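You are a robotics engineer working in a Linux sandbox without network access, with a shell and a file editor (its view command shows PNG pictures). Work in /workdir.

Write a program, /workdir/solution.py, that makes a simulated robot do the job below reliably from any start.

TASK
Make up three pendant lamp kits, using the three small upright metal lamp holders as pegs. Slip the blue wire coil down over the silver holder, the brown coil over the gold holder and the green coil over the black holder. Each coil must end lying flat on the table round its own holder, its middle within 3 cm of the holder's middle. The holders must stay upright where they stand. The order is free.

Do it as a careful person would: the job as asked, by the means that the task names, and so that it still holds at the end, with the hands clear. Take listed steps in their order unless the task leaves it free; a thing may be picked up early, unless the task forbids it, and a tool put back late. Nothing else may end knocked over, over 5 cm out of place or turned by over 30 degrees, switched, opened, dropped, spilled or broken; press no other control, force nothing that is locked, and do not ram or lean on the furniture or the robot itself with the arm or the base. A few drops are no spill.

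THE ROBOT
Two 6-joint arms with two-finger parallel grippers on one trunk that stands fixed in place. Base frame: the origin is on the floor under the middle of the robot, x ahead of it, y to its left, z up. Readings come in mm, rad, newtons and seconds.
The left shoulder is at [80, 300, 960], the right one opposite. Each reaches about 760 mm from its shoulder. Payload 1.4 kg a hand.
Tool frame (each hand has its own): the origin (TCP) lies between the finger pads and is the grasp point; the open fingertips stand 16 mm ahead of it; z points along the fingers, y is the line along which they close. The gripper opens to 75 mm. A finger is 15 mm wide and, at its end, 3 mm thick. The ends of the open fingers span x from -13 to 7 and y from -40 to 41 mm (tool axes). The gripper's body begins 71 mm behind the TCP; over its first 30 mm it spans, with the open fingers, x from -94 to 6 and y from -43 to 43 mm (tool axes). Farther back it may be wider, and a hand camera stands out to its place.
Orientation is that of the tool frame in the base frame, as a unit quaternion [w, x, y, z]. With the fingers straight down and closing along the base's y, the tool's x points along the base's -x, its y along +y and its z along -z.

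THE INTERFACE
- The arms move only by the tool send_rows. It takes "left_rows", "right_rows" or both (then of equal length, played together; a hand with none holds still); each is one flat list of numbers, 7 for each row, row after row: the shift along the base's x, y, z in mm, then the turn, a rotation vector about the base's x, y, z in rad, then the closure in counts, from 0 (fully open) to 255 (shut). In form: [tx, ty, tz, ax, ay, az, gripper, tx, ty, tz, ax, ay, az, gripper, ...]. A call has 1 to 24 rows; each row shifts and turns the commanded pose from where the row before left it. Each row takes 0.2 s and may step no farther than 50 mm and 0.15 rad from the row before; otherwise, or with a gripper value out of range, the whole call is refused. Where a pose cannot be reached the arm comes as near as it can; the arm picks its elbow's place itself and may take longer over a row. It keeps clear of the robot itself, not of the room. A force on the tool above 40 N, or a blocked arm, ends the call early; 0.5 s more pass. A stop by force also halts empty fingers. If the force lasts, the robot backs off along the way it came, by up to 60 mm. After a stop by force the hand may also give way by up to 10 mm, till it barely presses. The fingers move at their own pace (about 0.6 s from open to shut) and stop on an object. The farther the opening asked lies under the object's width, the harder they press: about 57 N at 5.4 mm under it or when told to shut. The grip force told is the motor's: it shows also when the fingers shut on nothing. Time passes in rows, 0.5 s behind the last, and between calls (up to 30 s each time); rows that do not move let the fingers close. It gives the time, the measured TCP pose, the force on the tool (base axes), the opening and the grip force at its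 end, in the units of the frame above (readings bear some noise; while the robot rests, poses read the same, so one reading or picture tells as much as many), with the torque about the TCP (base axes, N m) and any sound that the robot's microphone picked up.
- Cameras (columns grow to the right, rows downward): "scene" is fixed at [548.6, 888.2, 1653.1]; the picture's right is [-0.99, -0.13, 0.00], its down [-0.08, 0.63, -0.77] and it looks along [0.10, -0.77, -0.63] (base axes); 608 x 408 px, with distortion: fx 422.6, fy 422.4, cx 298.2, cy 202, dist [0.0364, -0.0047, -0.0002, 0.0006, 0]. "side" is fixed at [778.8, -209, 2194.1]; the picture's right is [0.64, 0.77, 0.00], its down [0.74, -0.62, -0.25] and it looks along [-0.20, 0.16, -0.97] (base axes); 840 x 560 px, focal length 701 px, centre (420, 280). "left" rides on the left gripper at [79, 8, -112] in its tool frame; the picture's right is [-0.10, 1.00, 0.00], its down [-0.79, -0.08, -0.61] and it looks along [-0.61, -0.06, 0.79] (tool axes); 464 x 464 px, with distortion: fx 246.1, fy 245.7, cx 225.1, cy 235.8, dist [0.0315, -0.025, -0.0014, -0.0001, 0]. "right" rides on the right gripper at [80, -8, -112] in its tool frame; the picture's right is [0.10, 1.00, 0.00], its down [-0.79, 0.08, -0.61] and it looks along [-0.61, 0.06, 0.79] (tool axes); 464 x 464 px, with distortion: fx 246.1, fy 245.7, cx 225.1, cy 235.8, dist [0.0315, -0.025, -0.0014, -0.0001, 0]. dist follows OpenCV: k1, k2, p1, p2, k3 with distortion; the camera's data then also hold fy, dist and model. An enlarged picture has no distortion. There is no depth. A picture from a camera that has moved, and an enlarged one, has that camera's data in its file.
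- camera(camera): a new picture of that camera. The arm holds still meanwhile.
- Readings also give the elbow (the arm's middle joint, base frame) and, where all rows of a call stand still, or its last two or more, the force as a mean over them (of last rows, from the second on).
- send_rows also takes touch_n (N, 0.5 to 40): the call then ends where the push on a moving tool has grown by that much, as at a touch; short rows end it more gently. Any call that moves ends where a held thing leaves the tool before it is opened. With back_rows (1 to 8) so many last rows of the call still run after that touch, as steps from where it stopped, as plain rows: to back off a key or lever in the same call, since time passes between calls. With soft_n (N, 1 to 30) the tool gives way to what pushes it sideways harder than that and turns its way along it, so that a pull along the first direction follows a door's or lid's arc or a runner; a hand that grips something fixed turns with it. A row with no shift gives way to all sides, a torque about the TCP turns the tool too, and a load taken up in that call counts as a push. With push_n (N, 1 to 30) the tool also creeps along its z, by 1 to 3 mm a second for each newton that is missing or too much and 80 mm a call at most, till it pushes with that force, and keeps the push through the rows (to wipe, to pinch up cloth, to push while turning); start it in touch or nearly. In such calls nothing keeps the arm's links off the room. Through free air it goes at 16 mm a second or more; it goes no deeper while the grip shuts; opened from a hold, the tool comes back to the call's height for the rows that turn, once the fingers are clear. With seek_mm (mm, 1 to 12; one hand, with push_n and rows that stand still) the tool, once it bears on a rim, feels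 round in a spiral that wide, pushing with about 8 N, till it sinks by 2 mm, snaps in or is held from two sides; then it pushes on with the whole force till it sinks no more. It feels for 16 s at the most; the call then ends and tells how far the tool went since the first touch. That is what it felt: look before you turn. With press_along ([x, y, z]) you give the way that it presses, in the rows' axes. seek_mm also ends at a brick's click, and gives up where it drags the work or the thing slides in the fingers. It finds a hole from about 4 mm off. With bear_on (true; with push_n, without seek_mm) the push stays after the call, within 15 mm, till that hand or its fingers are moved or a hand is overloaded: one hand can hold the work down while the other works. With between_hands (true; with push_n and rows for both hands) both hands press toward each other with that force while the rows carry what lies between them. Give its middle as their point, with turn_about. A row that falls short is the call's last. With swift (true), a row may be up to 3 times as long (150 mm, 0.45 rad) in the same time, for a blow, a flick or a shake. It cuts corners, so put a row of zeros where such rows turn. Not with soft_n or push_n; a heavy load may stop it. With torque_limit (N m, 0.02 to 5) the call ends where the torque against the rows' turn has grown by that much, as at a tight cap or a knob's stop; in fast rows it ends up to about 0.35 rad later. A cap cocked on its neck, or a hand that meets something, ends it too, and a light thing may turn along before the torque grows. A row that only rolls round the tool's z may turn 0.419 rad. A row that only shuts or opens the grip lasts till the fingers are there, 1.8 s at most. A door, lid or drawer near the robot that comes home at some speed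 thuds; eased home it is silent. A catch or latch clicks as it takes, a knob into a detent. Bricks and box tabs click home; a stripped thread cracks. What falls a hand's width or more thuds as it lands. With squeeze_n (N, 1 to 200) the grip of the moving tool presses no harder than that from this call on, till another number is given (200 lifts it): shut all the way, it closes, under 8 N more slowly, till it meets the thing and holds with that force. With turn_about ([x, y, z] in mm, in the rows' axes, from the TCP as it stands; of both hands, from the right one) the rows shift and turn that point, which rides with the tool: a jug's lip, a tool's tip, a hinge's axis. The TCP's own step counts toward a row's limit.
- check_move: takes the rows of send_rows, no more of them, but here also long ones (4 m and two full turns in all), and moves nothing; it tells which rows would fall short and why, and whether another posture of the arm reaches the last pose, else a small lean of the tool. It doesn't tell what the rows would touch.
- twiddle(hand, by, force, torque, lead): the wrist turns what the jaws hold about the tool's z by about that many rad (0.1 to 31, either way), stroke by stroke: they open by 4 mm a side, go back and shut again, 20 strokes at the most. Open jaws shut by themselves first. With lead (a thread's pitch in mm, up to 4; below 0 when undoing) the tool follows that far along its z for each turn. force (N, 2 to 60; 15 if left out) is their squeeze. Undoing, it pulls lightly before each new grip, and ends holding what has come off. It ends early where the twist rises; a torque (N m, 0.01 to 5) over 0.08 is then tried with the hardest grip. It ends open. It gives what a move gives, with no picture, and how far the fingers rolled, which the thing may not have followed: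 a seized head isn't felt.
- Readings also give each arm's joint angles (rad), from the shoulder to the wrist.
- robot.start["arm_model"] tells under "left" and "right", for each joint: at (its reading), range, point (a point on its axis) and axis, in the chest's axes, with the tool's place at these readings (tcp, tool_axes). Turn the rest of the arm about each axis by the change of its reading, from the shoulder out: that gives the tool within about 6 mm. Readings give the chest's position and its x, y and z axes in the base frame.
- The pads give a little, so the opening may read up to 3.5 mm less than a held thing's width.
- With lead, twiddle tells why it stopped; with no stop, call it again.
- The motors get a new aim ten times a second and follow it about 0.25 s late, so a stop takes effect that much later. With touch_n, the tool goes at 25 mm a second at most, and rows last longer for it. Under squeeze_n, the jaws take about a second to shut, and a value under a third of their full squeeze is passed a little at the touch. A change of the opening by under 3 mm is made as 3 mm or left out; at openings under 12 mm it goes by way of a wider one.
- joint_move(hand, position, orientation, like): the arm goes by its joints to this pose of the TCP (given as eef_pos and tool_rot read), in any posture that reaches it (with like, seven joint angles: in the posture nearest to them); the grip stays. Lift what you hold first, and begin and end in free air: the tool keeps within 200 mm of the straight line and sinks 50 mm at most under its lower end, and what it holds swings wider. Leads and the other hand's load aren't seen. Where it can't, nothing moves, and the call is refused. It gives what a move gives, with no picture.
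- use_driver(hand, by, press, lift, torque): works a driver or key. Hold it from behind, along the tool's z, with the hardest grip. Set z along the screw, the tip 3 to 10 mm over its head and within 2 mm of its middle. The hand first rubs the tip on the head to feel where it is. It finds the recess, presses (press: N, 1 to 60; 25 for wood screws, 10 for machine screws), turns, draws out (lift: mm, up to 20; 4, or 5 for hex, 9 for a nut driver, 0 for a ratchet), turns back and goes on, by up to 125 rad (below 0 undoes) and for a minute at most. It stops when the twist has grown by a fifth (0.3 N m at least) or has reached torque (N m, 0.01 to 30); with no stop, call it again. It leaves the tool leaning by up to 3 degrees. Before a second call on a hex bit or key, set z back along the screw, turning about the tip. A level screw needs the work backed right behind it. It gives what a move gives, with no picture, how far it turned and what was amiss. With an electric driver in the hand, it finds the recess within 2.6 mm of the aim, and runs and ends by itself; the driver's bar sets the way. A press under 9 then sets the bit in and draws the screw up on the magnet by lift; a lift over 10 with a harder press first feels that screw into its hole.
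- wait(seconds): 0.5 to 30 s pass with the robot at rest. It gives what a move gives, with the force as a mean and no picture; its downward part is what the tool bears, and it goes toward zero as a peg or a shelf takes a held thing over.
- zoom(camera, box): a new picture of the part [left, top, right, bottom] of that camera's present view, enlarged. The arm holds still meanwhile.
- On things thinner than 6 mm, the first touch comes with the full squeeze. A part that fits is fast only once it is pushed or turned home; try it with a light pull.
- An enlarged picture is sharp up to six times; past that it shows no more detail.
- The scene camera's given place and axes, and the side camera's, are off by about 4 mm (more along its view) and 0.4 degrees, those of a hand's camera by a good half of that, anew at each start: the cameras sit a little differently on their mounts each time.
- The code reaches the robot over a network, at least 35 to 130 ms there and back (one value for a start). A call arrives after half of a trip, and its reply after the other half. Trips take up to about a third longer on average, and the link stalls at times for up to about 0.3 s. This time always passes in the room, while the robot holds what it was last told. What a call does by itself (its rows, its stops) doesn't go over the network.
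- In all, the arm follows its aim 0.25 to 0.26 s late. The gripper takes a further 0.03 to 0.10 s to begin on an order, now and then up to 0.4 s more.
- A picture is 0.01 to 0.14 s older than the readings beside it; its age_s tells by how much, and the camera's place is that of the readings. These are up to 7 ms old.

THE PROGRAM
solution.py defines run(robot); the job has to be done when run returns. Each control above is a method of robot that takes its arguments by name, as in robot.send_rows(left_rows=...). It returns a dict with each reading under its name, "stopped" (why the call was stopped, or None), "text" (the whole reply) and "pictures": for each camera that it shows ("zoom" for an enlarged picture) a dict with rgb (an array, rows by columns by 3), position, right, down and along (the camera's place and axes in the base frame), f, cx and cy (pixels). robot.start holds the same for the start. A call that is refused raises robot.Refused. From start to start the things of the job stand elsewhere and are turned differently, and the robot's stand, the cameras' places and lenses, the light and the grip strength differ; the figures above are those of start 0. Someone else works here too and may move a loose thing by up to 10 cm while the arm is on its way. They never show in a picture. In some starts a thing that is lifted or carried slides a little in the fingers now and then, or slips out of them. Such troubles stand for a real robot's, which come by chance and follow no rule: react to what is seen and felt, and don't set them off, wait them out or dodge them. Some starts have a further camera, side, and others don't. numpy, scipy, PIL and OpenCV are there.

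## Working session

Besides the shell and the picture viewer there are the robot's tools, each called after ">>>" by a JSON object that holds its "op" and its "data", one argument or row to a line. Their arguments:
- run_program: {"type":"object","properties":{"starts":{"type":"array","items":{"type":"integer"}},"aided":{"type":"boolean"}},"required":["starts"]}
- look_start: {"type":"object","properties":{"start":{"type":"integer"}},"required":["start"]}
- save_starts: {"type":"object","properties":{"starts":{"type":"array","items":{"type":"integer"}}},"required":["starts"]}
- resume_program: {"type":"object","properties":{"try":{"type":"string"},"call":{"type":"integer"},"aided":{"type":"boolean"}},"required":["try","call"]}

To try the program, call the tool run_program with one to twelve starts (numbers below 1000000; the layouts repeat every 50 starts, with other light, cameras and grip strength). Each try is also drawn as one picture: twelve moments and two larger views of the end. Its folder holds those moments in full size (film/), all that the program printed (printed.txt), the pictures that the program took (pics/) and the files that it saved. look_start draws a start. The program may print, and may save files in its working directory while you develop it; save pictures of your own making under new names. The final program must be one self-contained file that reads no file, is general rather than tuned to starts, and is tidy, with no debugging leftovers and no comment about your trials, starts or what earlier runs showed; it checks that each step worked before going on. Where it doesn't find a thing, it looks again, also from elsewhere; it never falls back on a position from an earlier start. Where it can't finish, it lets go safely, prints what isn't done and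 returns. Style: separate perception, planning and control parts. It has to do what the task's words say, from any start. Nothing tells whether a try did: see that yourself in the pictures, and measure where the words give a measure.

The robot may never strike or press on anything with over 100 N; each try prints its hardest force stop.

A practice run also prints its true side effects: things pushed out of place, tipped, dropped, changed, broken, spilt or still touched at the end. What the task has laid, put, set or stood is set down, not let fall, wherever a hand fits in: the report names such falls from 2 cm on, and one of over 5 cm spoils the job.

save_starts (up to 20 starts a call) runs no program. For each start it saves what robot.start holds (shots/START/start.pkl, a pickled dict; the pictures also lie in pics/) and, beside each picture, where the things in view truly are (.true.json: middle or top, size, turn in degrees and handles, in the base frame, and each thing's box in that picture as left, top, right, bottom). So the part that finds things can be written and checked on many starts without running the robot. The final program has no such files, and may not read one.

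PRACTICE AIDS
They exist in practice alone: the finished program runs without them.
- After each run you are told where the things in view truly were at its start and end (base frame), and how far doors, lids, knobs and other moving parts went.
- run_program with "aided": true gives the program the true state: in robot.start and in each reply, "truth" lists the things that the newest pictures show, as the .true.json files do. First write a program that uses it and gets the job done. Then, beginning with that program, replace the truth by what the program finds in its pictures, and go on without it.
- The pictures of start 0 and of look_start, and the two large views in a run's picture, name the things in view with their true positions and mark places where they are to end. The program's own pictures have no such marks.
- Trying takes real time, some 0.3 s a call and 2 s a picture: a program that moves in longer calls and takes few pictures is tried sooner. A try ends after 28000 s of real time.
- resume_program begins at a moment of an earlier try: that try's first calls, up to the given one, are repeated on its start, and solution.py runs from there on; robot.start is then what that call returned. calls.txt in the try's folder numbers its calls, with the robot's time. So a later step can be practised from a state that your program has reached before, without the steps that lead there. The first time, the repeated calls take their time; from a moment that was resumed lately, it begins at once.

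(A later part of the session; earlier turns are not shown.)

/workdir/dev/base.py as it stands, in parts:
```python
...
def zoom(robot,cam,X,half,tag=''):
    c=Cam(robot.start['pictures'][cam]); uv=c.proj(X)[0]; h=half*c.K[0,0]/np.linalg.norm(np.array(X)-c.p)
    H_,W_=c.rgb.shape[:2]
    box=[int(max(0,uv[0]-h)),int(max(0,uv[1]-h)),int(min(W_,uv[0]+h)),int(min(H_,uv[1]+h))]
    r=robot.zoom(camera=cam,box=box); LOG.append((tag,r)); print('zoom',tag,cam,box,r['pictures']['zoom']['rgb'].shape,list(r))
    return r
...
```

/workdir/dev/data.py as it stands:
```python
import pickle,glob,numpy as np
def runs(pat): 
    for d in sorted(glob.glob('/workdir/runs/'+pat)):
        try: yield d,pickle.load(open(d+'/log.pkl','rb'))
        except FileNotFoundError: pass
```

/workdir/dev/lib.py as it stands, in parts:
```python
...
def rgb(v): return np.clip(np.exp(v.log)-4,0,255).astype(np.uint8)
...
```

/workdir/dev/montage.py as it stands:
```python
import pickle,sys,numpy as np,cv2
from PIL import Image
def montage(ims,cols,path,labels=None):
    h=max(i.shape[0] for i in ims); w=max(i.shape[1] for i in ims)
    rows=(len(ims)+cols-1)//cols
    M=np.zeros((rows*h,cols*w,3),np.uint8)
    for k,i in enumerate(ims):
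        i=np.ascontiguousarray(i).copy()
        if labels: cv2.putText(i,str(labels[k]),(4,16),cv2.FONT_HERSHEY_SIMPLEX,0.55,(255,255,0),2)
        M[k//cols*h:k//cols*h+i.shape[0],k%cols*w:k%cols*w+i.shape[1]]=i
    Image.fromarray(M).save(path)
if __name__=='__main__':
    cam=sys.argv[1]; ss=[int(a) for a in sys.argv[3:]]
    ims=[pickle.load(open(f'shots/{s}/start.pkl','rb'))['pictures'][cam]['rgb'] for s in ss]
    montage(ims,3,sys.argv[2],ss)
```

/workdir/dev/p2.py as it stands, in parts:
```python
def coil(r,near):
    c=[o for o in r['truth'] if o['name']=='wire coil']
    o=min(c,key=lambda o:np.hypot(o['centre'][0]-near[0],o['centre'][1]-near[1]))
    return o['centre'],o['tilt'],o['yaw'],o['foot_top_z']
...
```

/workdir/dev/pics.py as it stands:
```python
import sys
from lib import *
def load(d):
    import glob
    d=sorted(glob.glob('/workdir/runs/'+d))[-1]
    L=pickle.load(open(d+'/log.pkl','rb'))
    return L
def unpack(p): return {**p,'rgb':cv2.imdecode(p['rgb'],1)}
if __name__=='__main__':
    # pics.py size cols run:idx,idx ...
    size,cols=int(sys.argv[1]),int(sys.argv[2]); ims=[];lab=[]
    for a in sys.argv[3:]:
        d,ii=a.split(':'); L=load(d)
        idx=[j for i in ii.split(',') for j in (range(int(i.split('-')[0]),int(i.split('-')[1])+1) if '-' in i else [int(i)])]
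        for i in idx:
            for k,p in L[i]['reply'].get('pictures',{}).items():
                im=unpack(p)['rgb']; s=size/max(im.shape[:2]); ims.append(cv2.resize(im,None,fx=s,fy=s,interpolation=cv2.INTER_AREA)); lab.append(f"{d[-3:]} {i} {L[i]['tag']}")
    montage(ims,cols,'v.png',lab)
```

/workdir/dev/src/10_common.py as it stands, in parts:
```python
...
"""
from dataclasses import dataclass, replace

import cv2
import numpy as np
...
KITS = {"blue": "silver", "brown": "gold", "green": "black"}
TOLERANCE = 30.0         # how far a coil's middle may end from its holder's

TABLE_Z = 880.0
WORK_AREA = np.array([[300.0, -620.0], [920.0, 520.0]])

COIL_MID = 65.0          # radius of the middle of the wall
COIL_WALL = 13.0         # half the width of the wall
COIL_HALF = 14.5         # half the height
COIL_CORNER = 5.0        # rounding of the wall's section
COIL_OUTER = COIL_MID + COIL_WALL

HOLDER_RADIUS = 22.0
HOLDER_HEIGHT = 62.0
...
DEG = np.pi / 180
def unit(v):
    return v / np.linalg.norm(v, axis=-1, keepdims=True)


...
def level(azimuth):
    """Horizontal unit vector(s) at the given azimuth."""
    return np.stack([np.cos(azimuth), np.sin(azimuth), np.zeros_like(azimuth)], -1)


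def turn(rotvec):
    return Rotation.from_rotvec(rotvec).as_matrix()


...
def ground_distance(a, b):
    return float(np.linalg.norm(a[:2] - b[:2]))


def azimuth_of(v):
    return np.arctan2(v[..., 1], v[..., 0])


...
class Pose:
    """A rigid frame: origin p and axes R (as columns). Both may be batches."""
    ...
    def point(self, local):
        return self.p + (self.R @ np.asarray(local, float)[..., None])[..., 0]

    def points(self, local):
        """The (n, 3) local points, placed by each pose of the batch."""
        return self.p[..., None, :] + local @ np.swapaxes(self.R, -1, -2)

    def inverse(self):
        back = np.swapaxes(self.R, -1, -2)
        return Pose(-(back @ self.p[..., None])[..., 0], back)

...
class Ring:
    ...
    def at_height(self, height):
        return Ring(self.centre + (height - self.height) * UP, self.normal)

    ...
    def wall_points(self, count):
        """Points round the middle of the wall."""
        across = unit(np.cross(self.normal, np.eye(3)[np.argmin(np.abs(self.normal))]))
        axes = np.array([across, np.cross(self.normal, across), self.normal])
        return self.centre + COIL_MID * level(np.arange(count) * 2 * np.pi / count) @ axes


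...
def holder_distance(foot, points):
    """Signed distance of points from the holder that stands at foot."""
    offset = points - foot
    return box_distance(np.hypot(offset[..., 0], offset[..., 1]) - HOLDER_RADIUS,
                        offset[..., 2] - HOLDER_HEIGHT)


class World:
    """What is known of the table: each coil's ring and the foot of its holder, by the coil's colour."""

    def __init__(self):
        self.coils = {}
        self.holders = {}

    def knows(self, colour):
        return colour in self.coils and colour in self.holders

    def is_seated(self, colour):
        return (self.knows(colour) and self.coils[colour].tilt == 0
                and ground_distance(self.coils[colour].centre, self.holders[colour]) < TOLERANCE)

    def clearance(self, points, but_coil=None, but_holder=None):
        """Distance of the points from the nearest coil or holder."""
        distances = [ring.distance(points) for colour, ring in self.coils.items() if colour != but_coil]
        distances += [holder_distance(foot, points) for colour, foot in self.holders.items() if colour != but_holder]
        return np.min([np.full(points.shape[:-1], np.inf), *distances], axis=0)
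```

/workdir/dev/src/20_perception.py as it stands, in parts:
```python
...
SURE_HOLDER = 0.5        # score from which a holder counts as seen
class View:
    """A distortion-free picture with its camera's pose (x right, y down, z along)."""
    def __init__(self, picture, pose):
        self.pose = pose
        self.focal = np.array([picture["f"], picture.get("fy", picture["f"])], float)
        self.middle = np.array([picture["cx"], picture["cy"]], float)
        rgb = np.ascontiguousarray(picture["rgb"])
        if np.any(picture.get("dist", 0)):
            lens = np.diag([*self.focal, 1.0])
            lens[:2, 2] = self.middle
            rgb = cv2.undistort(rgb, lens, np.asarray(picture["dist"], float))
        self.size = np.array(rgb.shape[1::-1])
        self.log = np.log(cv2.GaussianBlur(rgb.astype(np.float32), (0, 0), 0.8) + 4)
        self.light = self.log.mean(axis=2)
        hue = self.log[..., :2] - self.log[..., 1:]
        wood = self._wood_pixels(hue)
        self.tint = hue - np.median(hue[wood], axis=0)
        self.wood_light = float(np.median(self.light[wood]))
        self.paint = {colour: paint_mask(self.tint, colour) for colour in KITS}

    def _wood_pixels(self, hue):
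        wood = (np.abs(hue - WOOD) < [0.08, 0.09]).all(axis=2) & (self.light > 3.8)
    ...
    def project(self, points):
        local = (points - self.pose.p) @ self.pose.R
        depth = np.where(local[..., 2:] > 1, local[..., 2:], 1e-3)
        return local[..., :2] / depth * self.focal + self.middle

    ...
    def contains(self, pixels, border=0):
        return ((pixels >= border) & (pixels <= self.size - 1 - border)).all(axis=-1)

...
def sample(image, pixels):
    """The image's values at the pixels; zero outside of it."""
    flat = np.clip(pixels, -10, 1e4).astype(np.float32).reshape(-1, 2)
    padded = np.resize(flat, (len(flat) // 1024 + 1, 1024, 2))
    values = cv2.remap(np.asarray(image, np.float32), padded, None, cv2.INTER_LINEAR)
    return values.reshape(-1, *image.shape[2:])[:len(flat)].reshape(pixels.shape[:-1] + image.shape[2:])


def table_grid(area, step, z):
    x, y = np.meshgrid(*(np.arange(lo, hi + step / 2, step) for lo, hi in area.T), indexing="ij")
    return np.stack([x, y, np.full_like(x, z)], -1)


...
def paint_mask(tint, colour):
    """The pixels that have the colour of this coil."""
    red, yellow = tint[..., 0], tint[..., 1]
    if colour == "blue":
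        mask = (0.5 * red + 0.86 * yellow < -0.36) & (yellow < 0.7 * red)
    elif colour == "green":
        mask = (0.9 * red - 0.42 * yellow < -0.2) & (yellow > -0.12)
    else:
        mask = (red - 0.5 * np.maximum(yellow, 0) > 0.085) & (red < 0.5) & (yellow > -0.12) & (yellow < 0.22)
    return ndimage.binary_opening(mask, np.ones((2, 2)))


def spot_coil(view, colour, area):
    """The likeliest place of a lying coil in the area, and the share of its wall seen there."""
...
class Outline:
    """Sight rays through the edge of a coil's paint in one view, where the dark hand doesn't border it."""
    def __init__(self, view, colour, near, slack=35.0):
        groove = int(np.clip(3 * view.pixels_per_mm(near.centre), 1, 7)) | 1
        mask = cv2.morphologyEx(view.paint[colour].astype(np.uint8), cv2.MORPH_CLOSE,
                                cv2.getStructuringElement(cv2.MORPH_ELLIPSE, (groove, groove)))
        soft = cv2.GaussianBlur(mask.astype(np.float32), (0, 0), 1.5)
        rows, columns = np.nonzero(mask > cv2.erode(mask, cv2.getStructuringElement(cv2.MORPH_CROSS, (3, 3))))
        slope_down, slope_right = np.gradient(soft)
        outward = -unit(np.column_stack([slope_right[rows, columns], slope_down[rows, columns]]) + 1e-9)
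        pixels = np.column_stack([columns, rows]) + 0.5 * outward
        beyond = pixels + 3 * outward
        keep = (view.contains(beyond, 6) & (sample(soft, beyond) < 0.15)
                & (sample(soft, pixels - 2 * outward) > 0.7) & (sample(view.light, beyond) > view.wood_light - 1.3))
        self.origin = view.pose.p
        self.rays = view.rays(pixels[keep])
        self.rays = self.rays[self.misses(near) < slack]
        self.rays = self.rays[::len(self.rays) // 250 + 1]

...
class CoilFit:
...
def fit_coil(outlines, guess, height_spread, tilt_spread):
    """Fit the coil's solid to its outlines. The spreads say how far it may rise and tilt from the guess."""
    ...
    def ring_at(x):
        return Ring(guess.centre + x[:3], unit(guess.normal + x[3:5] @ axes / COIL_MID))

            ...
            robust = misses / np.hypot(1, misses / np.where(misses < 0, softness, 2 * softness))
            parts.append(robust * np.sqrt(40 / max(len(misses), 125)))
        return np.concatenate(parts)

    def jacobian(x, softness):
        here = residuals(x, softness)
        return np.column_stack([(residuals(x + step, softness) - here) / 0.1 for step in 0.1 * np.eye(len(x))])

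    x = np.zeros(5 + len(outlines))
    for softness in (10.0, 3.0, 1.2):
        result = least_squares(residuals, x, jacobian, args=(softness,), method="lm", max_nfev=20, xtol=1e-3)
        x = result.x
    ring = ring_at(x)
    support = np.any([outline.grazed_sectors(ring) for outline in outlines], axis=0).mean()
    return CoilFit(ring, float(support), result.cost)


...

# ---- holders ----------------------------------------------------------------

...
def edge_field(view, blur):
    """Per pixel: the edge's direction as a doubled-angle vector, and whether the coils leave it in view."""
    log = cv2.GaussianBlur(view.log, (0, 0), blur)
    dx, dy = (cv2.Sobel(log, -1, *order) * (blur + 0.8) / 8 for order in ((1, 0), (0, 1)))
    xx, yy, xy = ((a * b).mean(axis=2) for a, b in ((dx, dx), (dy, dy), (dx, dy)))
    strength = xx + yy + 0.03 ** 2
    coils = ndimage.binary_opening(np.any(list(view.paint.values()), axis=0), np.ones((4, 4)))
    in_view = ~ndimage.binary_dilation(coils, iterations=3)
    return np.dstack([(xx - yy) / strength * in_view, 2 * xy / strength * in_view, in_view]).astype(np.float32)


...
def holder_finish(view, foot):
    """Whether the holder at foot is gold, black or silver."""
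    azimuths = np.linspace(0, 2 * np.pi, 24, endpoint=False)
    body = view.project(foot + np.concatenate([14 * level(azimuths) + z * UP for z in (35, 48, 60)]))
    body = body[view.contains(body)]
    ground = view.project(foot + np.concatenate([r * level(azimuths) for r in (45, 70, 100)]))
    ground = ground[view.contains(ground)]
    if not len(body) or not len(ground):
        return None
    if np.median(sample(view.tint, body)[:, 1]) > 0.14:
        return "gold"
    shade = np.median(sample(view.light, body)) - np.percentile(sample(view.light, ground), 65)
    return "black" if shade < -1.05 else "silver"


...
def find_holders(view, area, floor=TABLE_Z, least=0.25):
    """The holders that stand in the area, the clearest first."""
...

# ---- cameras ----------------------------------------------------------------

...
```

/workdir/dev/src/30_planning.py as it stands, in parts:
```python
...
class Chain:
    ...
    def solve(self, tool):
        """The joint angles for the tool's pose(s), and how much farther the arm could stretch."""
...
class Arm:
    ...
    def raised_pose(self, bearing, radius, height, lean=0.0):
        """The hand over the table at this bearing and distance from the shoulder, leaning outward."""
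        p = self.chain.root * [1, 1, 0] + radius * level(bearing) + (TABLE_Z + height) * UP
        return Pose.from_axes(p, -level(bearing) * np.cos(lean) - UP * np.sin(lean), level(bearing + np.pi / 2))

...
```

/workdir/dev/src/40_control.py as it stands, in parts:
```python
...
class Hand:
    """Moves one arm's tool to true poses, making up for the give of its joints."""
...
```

View /workdir/dev/v.png

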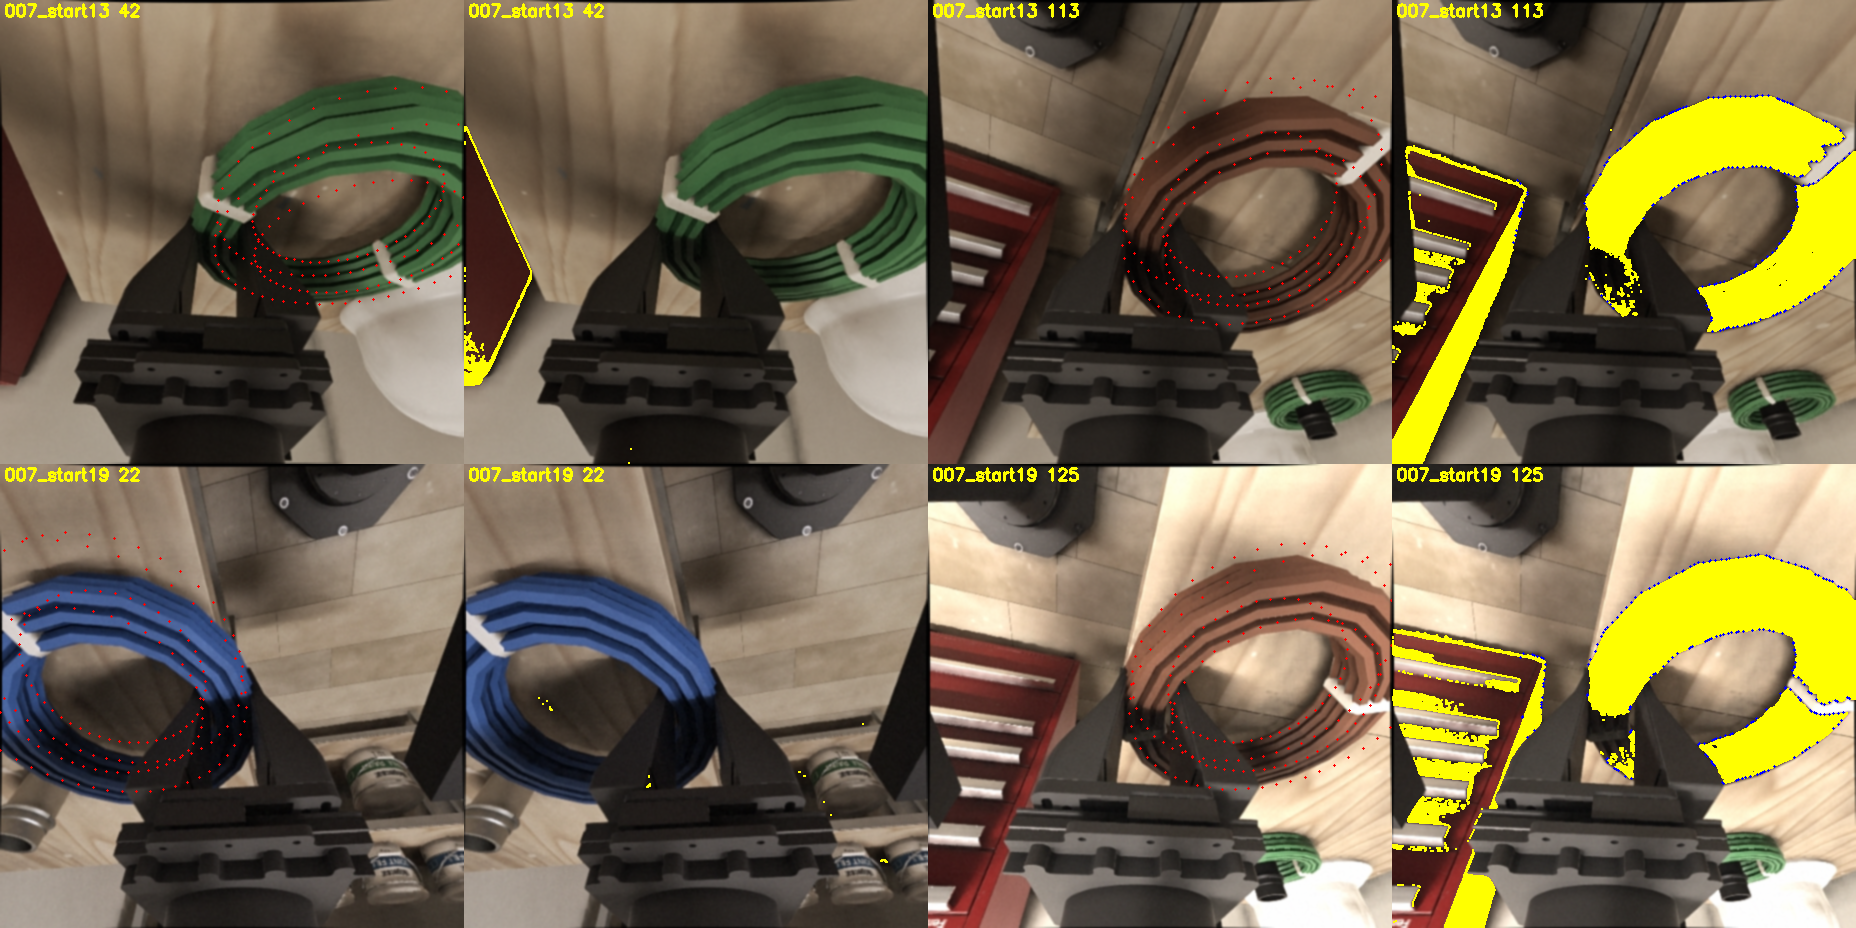

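```bash
cd /workdir/dev; cat > t17.py <<'E'
from lib import *
st=pickle.load(open('../shots/0/start.pkl','rb'))
h=Hand(type('R',(),{'start':st}),'left'); a=h.arm
print(np.degrees([a.chain.lowest,a.chain.highest]).round(0),a.chain.upper,a.chain.fore,a.chain.link,a.chain.wrist,a.chain.root)
for lean in (20,30,40):
  for r in (260,320,380):
    out=[]
    for z in (200,250,300,350):
        P=a.raised_pose(0.,r,z,lean*DEG); c=P@h.mount; ang,sl=a.chain.solve(P)
        tr=np.minimum(ang-a.chain.lowest,a.chain.highest-ang).min()/DEG
        hz=c.p[2]-880; rng=[c.p[0]+hz*np.tan((lean+k)*DEG) for k in(-5,33)]
        out.append(f'z{z} travel {tr:.0f} slack {sl:.0f} sees {rng[0]:.0f}-{rng[1]:.0f}')
    print(lean,r,' | '.join(out))
E
python3 t17.py
```

```text
[[-173. -178.    6.  -74.  -88. -118.]
 [ 148.   28.  161.  102.   88.  118.]] 263.9664562022987 252.27750593344624 73.94186000000013 [ -44.07    0.   -166.31] [ 60.  300.1 959.9]
20 260 z200 travel 9 slack 104 sees 281-575 | z250 travel -4 slack 60 sees 295-642 | z300 travel -21 slack 14 sees 308-708 | z350 travel -37 slack -32 sees 321-775
20 320 z200 travel 9 slack 72 sees 341-635 | z250 travel -6 slack 30 sees 355-702 | z300 travel -29 slack -13 sees 368-768 | z350 travel -31 slack -57 sees 381-835
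20 380 z200 travel 5 slack 34 sees 401-695 | z250 travel -20 slack -4 sees 415-762 | z300 travel -24 slack -44 sees 428-828 | z350 travel -26 slack -86 sees 441-895
30 260 z200 travel 19 slack 132 sees 315-699 | z250 travel 8 slack 86 sees 338-798 | z300 travel -6 slack 39 sees 361-896 | z350 travel -31 slack -8 sees 385-994
30 320 z200 travel 22 slack 104 sees 375-759 | z250 travel 9 slack 61 sees 398-858 | z300 travel -8 slack 16 sees 421-956 | z350 travel -25 slack -29 sees 445-1054
30 380 z200 travel 21 slack 69 sees 435-819 | z250 travel 6 slack 29 sees 458-918 | z300 travel -17 slack -13 sees 481-1016 | z350 travel -19 slack -56 sees 505-1114
40 260 z200 travel 30 slack 163 sees 351-954 | z250 travel 19 slack 116 sees 386-1117 | z300 travel 8 slack 68 sees 421-1281 | z350 travel -8 slack 19 sees 456-1444
40 320 z200 travel 34 slack 138 sees 411-1014 | z250 travel 23 slack 94 sees 446-1177 | z300 travel 10 slack 48 sees 481-1341 | z350 travel -13 slack 2 sees 516-1504
40 380 z200 travel 36 slack 107 sees 471-1074 | z250 travel 24 slack 65 sees 506-1237 | z300 travel 8 slack 22 sees 541-1401 | z350 travel -12 slack -22 sees 576-1564
```

```bash
cd /workdir/dev; cp -r src src_v1; python3 - <<'E'
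import re
def sub(path,old,new,count=1):
    s=open(path).read(); assert old in s,(path,old); open(path,'w').write(s.replace(old,new,count))
p='src/10_common.py'
sub(p,'''from dataclasses import dataclass, replace
''','''from dataclasses import dataclass, replace
from itertools import combinations
''')
sub(p,'''TOLERANCE = 30.0         # how far a coil's middle may end from its holder's

TABLE_Z = 880.0
WORK_AREA = np.array([[300.0, -620.0], [920.0, 520.0]])
''','''COIL, HOLDER = "coil", "holder"
TOLERANCE = 28.0         # how far a coil's middle may be measured from its holder's at the end

TABLE_Z = 880.0
''')
sub(p,'''COIL_OUTER = COIL_MID + COIL_WALL
''','''COIL_OUTER = COIL_MID + COIL_WALL
COIL_REACH = 83.0        # the wall bulges this far out at the ties and at every eighth of a turn from them
''')
s=open(p).read(); s=s[:s.index('class World:')]+'''class World:
    """What is known of the table. Coils, their ties' azimuths and their holders' feet go by the coil's colour."""

    def __init__(self, clutter):
        self.coils, self.ties, self.holders = {}, {}, {}
        self.clutter = clutter

    def places(self):
        return {**{(COIL, colour): ring.centre for colour, ring in self.coils.items()},
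                **{(HOLDER, colour): foot for colour, foot in self.holders.items()}}

    def knows(self, colour):
        return colour in self.coils and colour in self.holders

    def offset(self, colour):
        return ground_distance(self.coils[colour].centre, self.holders[colour])

    def encircles(self, colour):
        return self.knows(colour) and self.coils[colour].tilt < 12 * DEG and self.offset(colour) < 40

    def is_seated(self, colour):
        return self.knows(colour) and self.coils[colour].tilt == 0 and self.offset(colour) < TOLERANCE

    def clearance(self, points, but_coil=None, but_holder=None):
        """Distance of the points from the nearest coil or holder."""
        distances = [ring.distance(points) for colour, ring in self.coils.items() if colour != but_coil]
        distances += [holder_distance(foot, points) for colour, foot in self.holders.items() if colour != but_holder]
        return np.min([np.full(points.shape[:-1], np.inf), *distances], axis=0)
'''
open(p,'w').write(s)

p='src/20_perception.py'
sub(p,'''(red < 0.5) & (yellow > -0.12) & (yellow < 0.22)''','''(red < 0.5) & (yellow > -0.05) & (yellow < 0.22)''')
sub(p,'''        soft = cv2.GaussianBlur(mask.astype(np.float32), (0, 0), 1.5)
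''','''        patches = ndimage.label(mask)[0]
        on_wall = view.project(near.wall_points(180))
        on_wall = on_wall[view.contains(on_wall)].astype(int)
        mask &= np.isin(patches, patches[on_wall[:, 1], on_wall[:, 0]])
        soft = cv2.GaussianBlur(mask.astype(np.float32), (0, 0), 1.5)
''')
sub(p,'''    x = np.zeros(5 + len(outlines))
    for softness in (10.0, 3.0, 1.2):
        result = least_squares(residuals, x, jacobian, args=(softness,), method="lm", max_nfev=20, xtol=1e-3)
        x = result.x
    ring = ring_at(x)
''','''    def solve(softnesses):
        x = np.zeros(5 + len(outlines))
        for softness in softnesses:
            result = least_squares(residuals, x, jacobian, args=(softness,), method="lm", max_nfev=20, xtol=1e-3)
            x = result.x
        return result

    result = min(solve((10.0, 3.0, 1.2)), solve((3.0, 1.2)), key=lambda result: result.cost)
    ring = ring_at(result.x)
''')
sub(p,'''# ---- holders ----''','''def settle_on_clutter(views, colour, ring, clutter):
    """The lying ring, or the slightly tilted one if it is seen to rest on the rim of something beside it."""
    if clutter.distance(ring.centre) > COIL_REACH + 15:
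        return ring
    tilted = fit_coil([Outline(view, colour, ring) for view in views], ring, 1.0, 20 * DEG).ring
    downhill = 10 * level(azimuth_of(tilted.normal))
    rests = tilted.tilt > 1.7 * DEG and clutter.distance(ring.centre + downhill) > clutter.distance(ring.centre) + 3
    return tilted.at_height(0) if rests else ring


def tie_azimuth(views, ring):
    """The azimuth of the two white ties that face each other across the coil."""
    step = 2 * DEG
    ways = level(np.arange(180) * step)
    ways = unit(ways - np.outer(ways @ ring.normal, ring.normal))
    top = ring.centre + COIL_HALF * ring.normal + ways[:, None] * (COIL_MID + np.arange(-7, 6, 4))[:, None]
    lights = [sample(view.light, view.project(top)).mean(axis=1) for view in views]
    peaks = sum(ndimage.white_tophat(light, 9, mode="wrap") for light in lights)
    return step * np.argmax(ndimage.gaussian_filter1d(peaks[:90] + peaks[90:], 1, mode="wrap"))


# ---- holders ----''')
sub(p,'''    body = body[view.contains(body)]
''','''    body = body[view.contains(body) & (sample(view.coils, body) < 0.5)]
''')
sub(p,'''    ground = ground[view.contains(ground)]
''','''    ground = ground[view.contains(ground) & (sample(view.coils, ground) < 0.5)]
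''')
sub(p,'''    coils = ndimage.binary_opening(np.any(list(view.paint.values()), axis=0), np.ones((4, 4)))
    in_view = ~ndimage.binary_dilation(coils, iterations=3)
''','''    in_view = ~ndimage.binary_dilation(view.coils, iterations=3)
''')
sub(p,'''        self.paint = {colour: paint_mask(self.tint, colour) for colour in KITS}
''','''        self.paint = {colour: paint_mask(self.tint, colour) for colour in KITS}
        self.coils = ndimage.binary_opening(np.any(list(self.paint.values()), axis=0), np.ones((4, 4)))
''')
s=open(p).read(); s=s[:s.index('# ---- cameras ----')]+'''# ---- other things on the table ----------------------------------------------

class Clutter:
    """Large things on the far part of the table: the places where none of the views shows bare wood."""
    AREA = np.array([[520.0, -680.0], [1000.0, 560.0]])
    STEP = 4.0
    LEAST_RADIUS = 50.0
    HEIGHT = 150.0

    def __init__(self, views=()):
        grid = table_grid(self.AREA, self.STEP, TABLE_Z + 3)
        seen, bare = np.zeros((2, *grid.shape[:2]), bool)
        for view in views:
            pixels = view.project(grid)
            warmth = sample(cv2.GaussianBlur(view.tint.sum(axis=2), (0, 0), 1), pixels)
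            seen |= view.contains(pixels)
            bare |= ndimage.binary_opening(view.contains(pixels) & (warmth > -0.1) & (warmth < 0.3), np.ones((3, 3)))
        core = self._distance_from(bare) > self.LEAST_RADIUS
        solid = seen & (self._distance_from(core) <= self.LEAST_RADIUS)
        self.map = self._distance_from(solid) - self._distance_from(~solid)

    def _distance_from(self, mask):
        return self.STEP * ndimage.distance_transform_edt(~mask) if mask.any() else np.full(mask.shape, 1000.0)

    def distance(self, points):
        """Signed distance of the points from the clutter's outline on the table."""
        within = np.clip(points[..., :2], *self.AREA)
        cells = (within - self.AREA[0]) / self.STEP
        return sample(self.map, cells[..., ::-1]) + np.linalg.norm(points[..., :2] - within, axis=-1)

    def clearance(self, points):
        """Distance of the points from the clutter, taken as a steep mound."""
        heights = points[..., 2] - TABLE_Z
        return np.maximum(self.distance(points) + 0.3 * heights, heights - self.HEIGHT)


# ---- cameras ----------------------------------------------------------------

def picture_pose(picture):
    u, _, vt = np.linalg.svd(np.array([picture["right"], picture["down"], picture["along"]], float).T)
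    return Pose(np.array(picture["position"], float), u @ vt)


class Camera:
    """A camera that stands still, used through enlarged pictures. Its pose may be off by the doubt (mm, rad)."""

    def __init__(self, robot, name, pose=None, doubt=(5.0, 0.4 * DEG)):
        self.robot, self.name, self.doubt = robot, name, doubt
        picture = robot.start["pictures"][name]
        self.pose = pose or picture_pose(picture)
        self.overview = View(picture, self.pose)

    def close_up(self, area, top=110.0):
        """A view of this area of the table up to that height; None if it lies outside the picture."""
        corners = np.array([[x, y, TABLE_Z + z] for x in area[:, 0] for y in area[:, 1] for z in (0, top)])
        pixels = np.clip(self.overview.project(corners), 0, self.overview.size)
        low, high = pixels.min(axis=0), pixels.max(axis=0)
        if (high - low).min() < 20:
            return None
        reply = self.robot.zoom(camera=self.name, box=[int(edge) for edge in (*low, *high)])
        return View(reply["pictures"]["zoom"], self.pose)


def close_ups(cameras, *points, reach):
    area = np.array([np.min(points, axis=0)[:2] - reach, np.max(points, axis=0)[:2] + reach])
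    return [view for camera in cameras if (view := camera.close_up(area))]


def sight_things(tiles):
    """What one camera's views of their areas show, as {(kind, colour): (score, point)}."""
    colours = {finish: colour for colour, finish in KITS.items()}
    sightings = []
    for view, area in tiles:
        for colour in KITS:
            ring, seen = spot_coil(view, colour, area)
            if seen > 0.3:
                fit = fit_coil([Outline(view, colour, ring)], ring, 1.0, 0.1 * DEG)
                sightings.append((fit.support + seen, (COIL, colour), fit.ring.centre))
        sightings += [(fit.score, (HOLDER, colours[fit.finish]), fit.foot)
                      for fit in find_holders(view, area) if fit.score > SURE_HOLDER and fit.finish]
    return {thing: (score, point) for score, thing, point in sorted(sightings, key=lambda sighting: sighting[0])}


def reproject(point, old, new):
    """Where a point that a camera at the old pose saw lies, at the same height, if it was at the new pose."""
    ray = (new @ old.inverse()).point(point) - new.p
    return new.p + ray * (point[2] - new.p[2]) / ray[2]


def reconcile(cameras, sightings, known):
    """Poses for the cameras with which their sightings agree with each other and with the known places."""
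    doubts = np.array([np.repeat(camera.doubt, 3) for camera in cameras])

    def poses_at(x):
        return [Pose(camera.pose.p + change[:3], turn(change[3:]) @ camera.pose.R)
                for camera, change in zip(cameras, x.reshape(-1, 6) * doubts)]

    def gaps_at(x):
        places = [{thing: reproject(point, camera.pose, pose) for thing, (_, point) in seen.items()}
                  for camera, pose, seen in zip(cameras, poses_at(x), sightings)]
        return np.reshape([(a[thing] - b[thing])[:2] for a, b in combinations([known, *places], 2)
                           for thing in a if thing in b], (-1, 2))

    start = np.zeros(doubts.size)
    same = np.linalg.norm(gaps_at(start), axis=1) < 120

    def residuals(x):
        gaps = gaps_at(x)[same].ravel() / 1.5
        return np.concatenate([x, gaps / (1 + gaps ** 2 / 4) ** 0.25])

    return poses_at(least_squares(residuals, start).x)
'''
open(p,'w').write(s)
E
cat > t18.py <<'E'
from pics import *
import glob
ims=[];lab=[]
for d in sorted(glob.glob('../runs/00[67]_*')):
    L=load(d.split('/')[-1]); cams=[e['state']['cams'] for e in L if e['state']][-1]; W=[e['state'] for e in L if e['state']][-1]
    Z=[e for e in L if e['tag']=='survey']
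    V=[View(unpack(e['reply']['pictures']['zoom']),Pose(*cams[n])) for n,zz in(('scene',Z[:3]),('side',Z[3:])) for e in zz]
    hat=[o for e in L for o in e['reply'].get('truth',[]) if 'hat' in o['name']][0]['centre']
    out=[]; C=[Clutter(v) for v in (V,V[:3],V[3:])]
    im=np.dstack([np.where(c.map<0,200,30) for c in C]).astype(np.uint8).copy()
    px=lambda p:(int((p[1]+680)/4),int((p[0]-520)/4))
    cv2.ellipse(im,px(hat),(36,28),0,0,360,(255,255,0),1)
    for c,h in W['holders'].items(): cv2.circle(im,px(h),20,(255,128,0),1)
    print(d[-3:],[round(float(c.distance(W['holders']['green']))) for c in C],'coil',[round(float(c.distance(W['coils']['green'][0]))) for c in C],'others',[round(float(min(c.distance(W['holders'][k]) for k in('blue','brown')))) for c in C])
    ims.append(im[::-1,::-1]); lab.append(d[-3:])
montage(ims,3,'v.png',lab)
E
python3 t18.py
```

```text
rt0 [144, 144, 144] coil [133, 133, 133] others [361, 361, 361]
t18 [112, 112, 111] coil [113, 113, 111] others [283, 279, 283]
rt1 [96, 96, 96] coil [95, 95, 95] others [268, 267, 268]
t10 [107, 88, 103] coil [88, 68, 84] others [225, -60, 225]
t13 [66, 66, 66] coil [70, 69, 70] others [170, 170, 158]
t19 [118, 118, 81] coil [106, 106, 93] others [263, 201, 263]
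rt2 [70, 68, 70] coil [71, 69, 70] others [198, 198, 170]
rt3 [118, 117, 118] coil [328, 328, 27] others [244, 354, 130]
rt5 [79, 79, 78] coil [80, 80, 79] others [258, 258, 258]
rt6 [128, 70, 128] coil [116, 59, 116] others [241, 241, 251]
rt8 [123, 121, 123] coil [136, 135, 136] others [293, 213, 293]
```

View /workdir/dev/v.png

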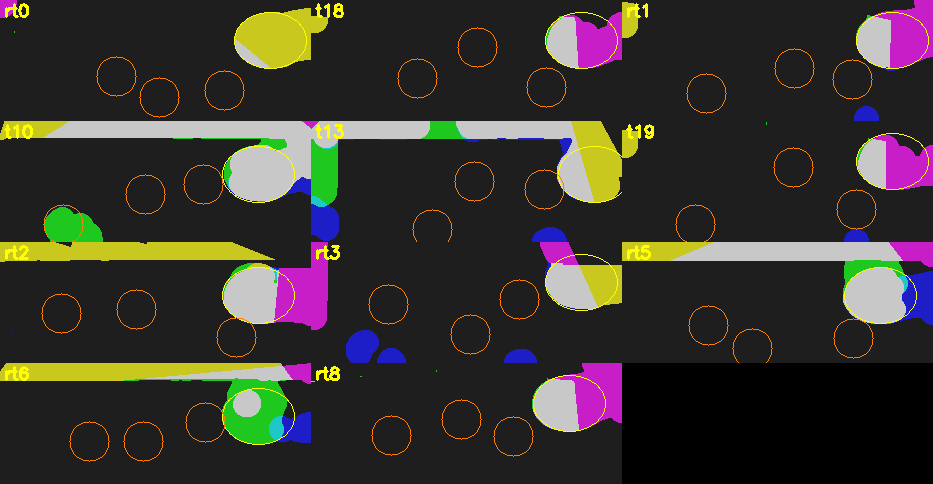

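```bash
cd /workdir/dev; cat > t19.py <<'E'
from pics import *
ims=[];lab=[]
for d,ks in (('007_start6',(0,3,4)),('007_start10',(0,3,4))):
    L=load(d); cams=[e['state']['cams'] for e in L if e['state']][-1]
    Z=[e for e in L if e['tag']=='survey']; hat=np.array([o for e in L for o in e['reply'].get('truth',[]) if 'hat' in o['name']][0]['centre'])
    for k in ks:
        v=View(unpack(Z[k]['reply']['pictures']['zoom']),Pose(*cams['scene' if k<3 else 'side']))
        w=cv2.GaussianBlur(v.tint.sum(2),(0,0),1)
        im=cv2.applyColorMap(np.clip((w+.3)/.4*255,0,255).astype(np.uint8),cv2.COLORMAP_JET)[...,::-1].copy()
        s=330/max(im.shape[:2]); ims+=[cv2.resize(x,None,fx=s,fy=s,interpolation=cv2.INTER_AREA) for x in (rgb(v),im)]; lab+=[f'{d[-3:]} {k}']*2
        pts=np.array([[hat[0]+x,hat[1]+y,890] for x in(-50,0,50) for y in(60,90,120)]); uv=v.project(pts); uv=uv[v.contains(uv)]
        print(d,k,'wood hue',(v.log[0,0,:2]-v.log[0,0,1:]-v.tint[0,0]),'hat tint',sample(v.tint,uv).T,sample(v.light,uv)-v.wood_light)
montage(ims,4,'v.png',lab)
E
python3 t19.py
```

```text
007_start6 0 wood hue [0.14 0.19] hat tint [[-0.09 -0.1  -0.1  -0.1  -0.1  -0.1  -0.11 -0.1  -0.09]
 [-0.13 -0.14 -0.14 -0.15 -0.13 -0.14 -0.15 -0.14 -0.13]] [0.37 0.43 0.43 0.48 0.42 0.43 0.48 0.42 0.35]
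007_start6 3 wood hue [0.15 0.19] hat tint [[ 0.   -0.02 -0.04 -0.08 -0.09 -0.09 -0.09 -0.09 -0.08]
 [-0.03 -0.09 -0.06 -0.11 -0.12 -0.12 -0.11 -0.1  -0.11]] [-1.35 -1.49 -0.58  0.34  0.34  0.39  0.35  0.33  0.34]
007_start6 4 wood hue [0.16 0.2 ] hat tint [[-0.02  0.   -0.07 -0.09 -0.09 -0.09 -0.1  -0.08 -0.08]
 [-0.09 -0.05 -0.1  -0.13 -0.14 -0.14 -0.13 -0.13 -0.13]] [-1.2  -1.42 -0.4   0.34  0.24  0.39  0.35  0.33  0.34]
007_start10 0 wood hue [0.13 0.19] hat tint [[-0.1  -0.1  -0.11 -0.07 -0.1  -0.11 -0.06 -0.1  -0.09]
 [-0.14 -0.14 -0.14 -0.11 -0.14 -0.14 -0.09 -0.13 -0.14]] [0.44 0.46 0.47 0.24 0.43 0.47 0.07 0.42 0.41]
007_start10 3 wood hue [0.14 0.19] hat tint [[-0.1  -0.1  -0.1  -0.08 -0.09 -0.02 -0.09 -0.09 -0.09]
 [-0.13 -0.14 -0.13 -0.13 -0.11 -0.1  -0.13 -0.12 -0.13]] [ 0.44  0.44  0.44  0.33 -2.09 -1.73  0.37  0.37  0.38]
007_start10 4 wood hue [0.14 0.2 ] hat tint [[-0.1  -0.1  -0.1  -0.09 -0.03 -0.02 -0.09 -0.1  -0.09]
 [-0.14 -0.14 -0.14 -0.13 -0.22 -0.1  -0.14 -0.13 -0.13]] [ 0.41  0.42  0.42  0.31 -2.13 -1.76  0.35  0.34  0.36]
```

View /workdir/dev/v.png

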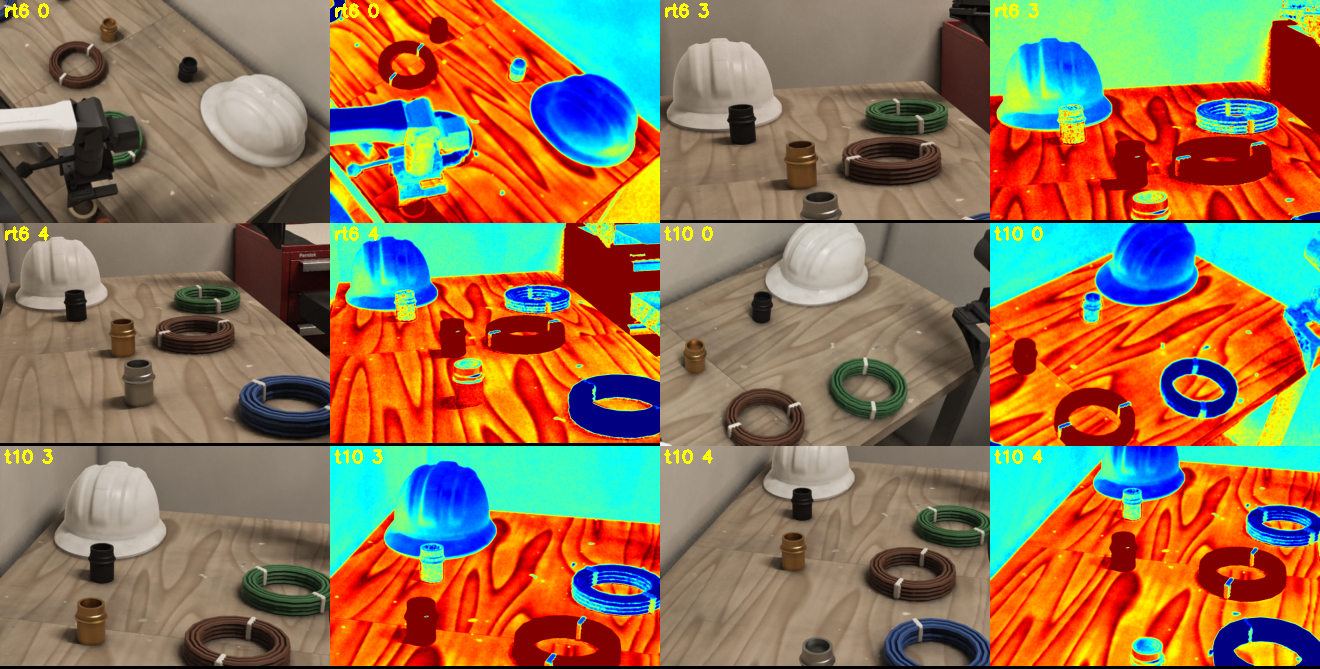

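```bash
cd /workdir/dev; python3 - <<'E'
def sub(path,old,new,count=1):
    s=open(path).read(); assert old in s,(path,old); open(path,'w').write(s.replace(old,new,count))
p='src/20_perception.py'
sub(p,'''            seen |= view.contains(pixels)
            bare |= ndimage.binary_opening(view.contains(pixels) & (warmth > -0.1) & (warmth < 0.3), np.ones((3, 3)))
        core = self._distance_from(bare) > self.LEAST_RADIUS
''','''            wood = (warmth > -0.075) & (warmth < 0.3) & (sample(view.light, pixels) > view.wood_light - 0.7)
            seen |= view.contains(pixels)
            bare |= ndimage.binary_opening(wood, np.ones((3, 3)))
        patches = ndimage.label(bare)[0]
        bare &= np.bincount(patches.ravel())[patches] > 400
        core = self._distance_from(bare) > self.LEAST_RADIUS
''')
E
python3 t18.py
```

```text
rt0 [51, 51, 51] coil [63, 63, 63] others [45, 45, 41]
t18 [111, 111, 111] coil [111, 111, 111] others [136, 136, 121]
rt1 [95, 93, 92] coil [93, 93, 92] others [36, 32, 36]
t10 [88, 88, 84] coil [68, 68, 64] others [143, -66, 143]
t13 [66, 65, 66] coil [70, 69, 70] others [170, 170, -80]
t19 [84, 79, 72] coil [97, 92, 85] others [238, 194, 238]
rt2 [70, 68, 70] coil [70, 69, 70] others [173, 173, 168]
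rt3 [118, 117, 118] coil [328, 328, 27] others [144, 144, -59]
rt5 [77, 77, 77] coil [78, 78, 78] others [258, 258, 258]
rt6 [74, 70, 70] coil [63, 59, 59] others [241, 58, 62]
rt8 [121, 121, 119] coil [135, 135, 134] others [91, 91, 90]
```

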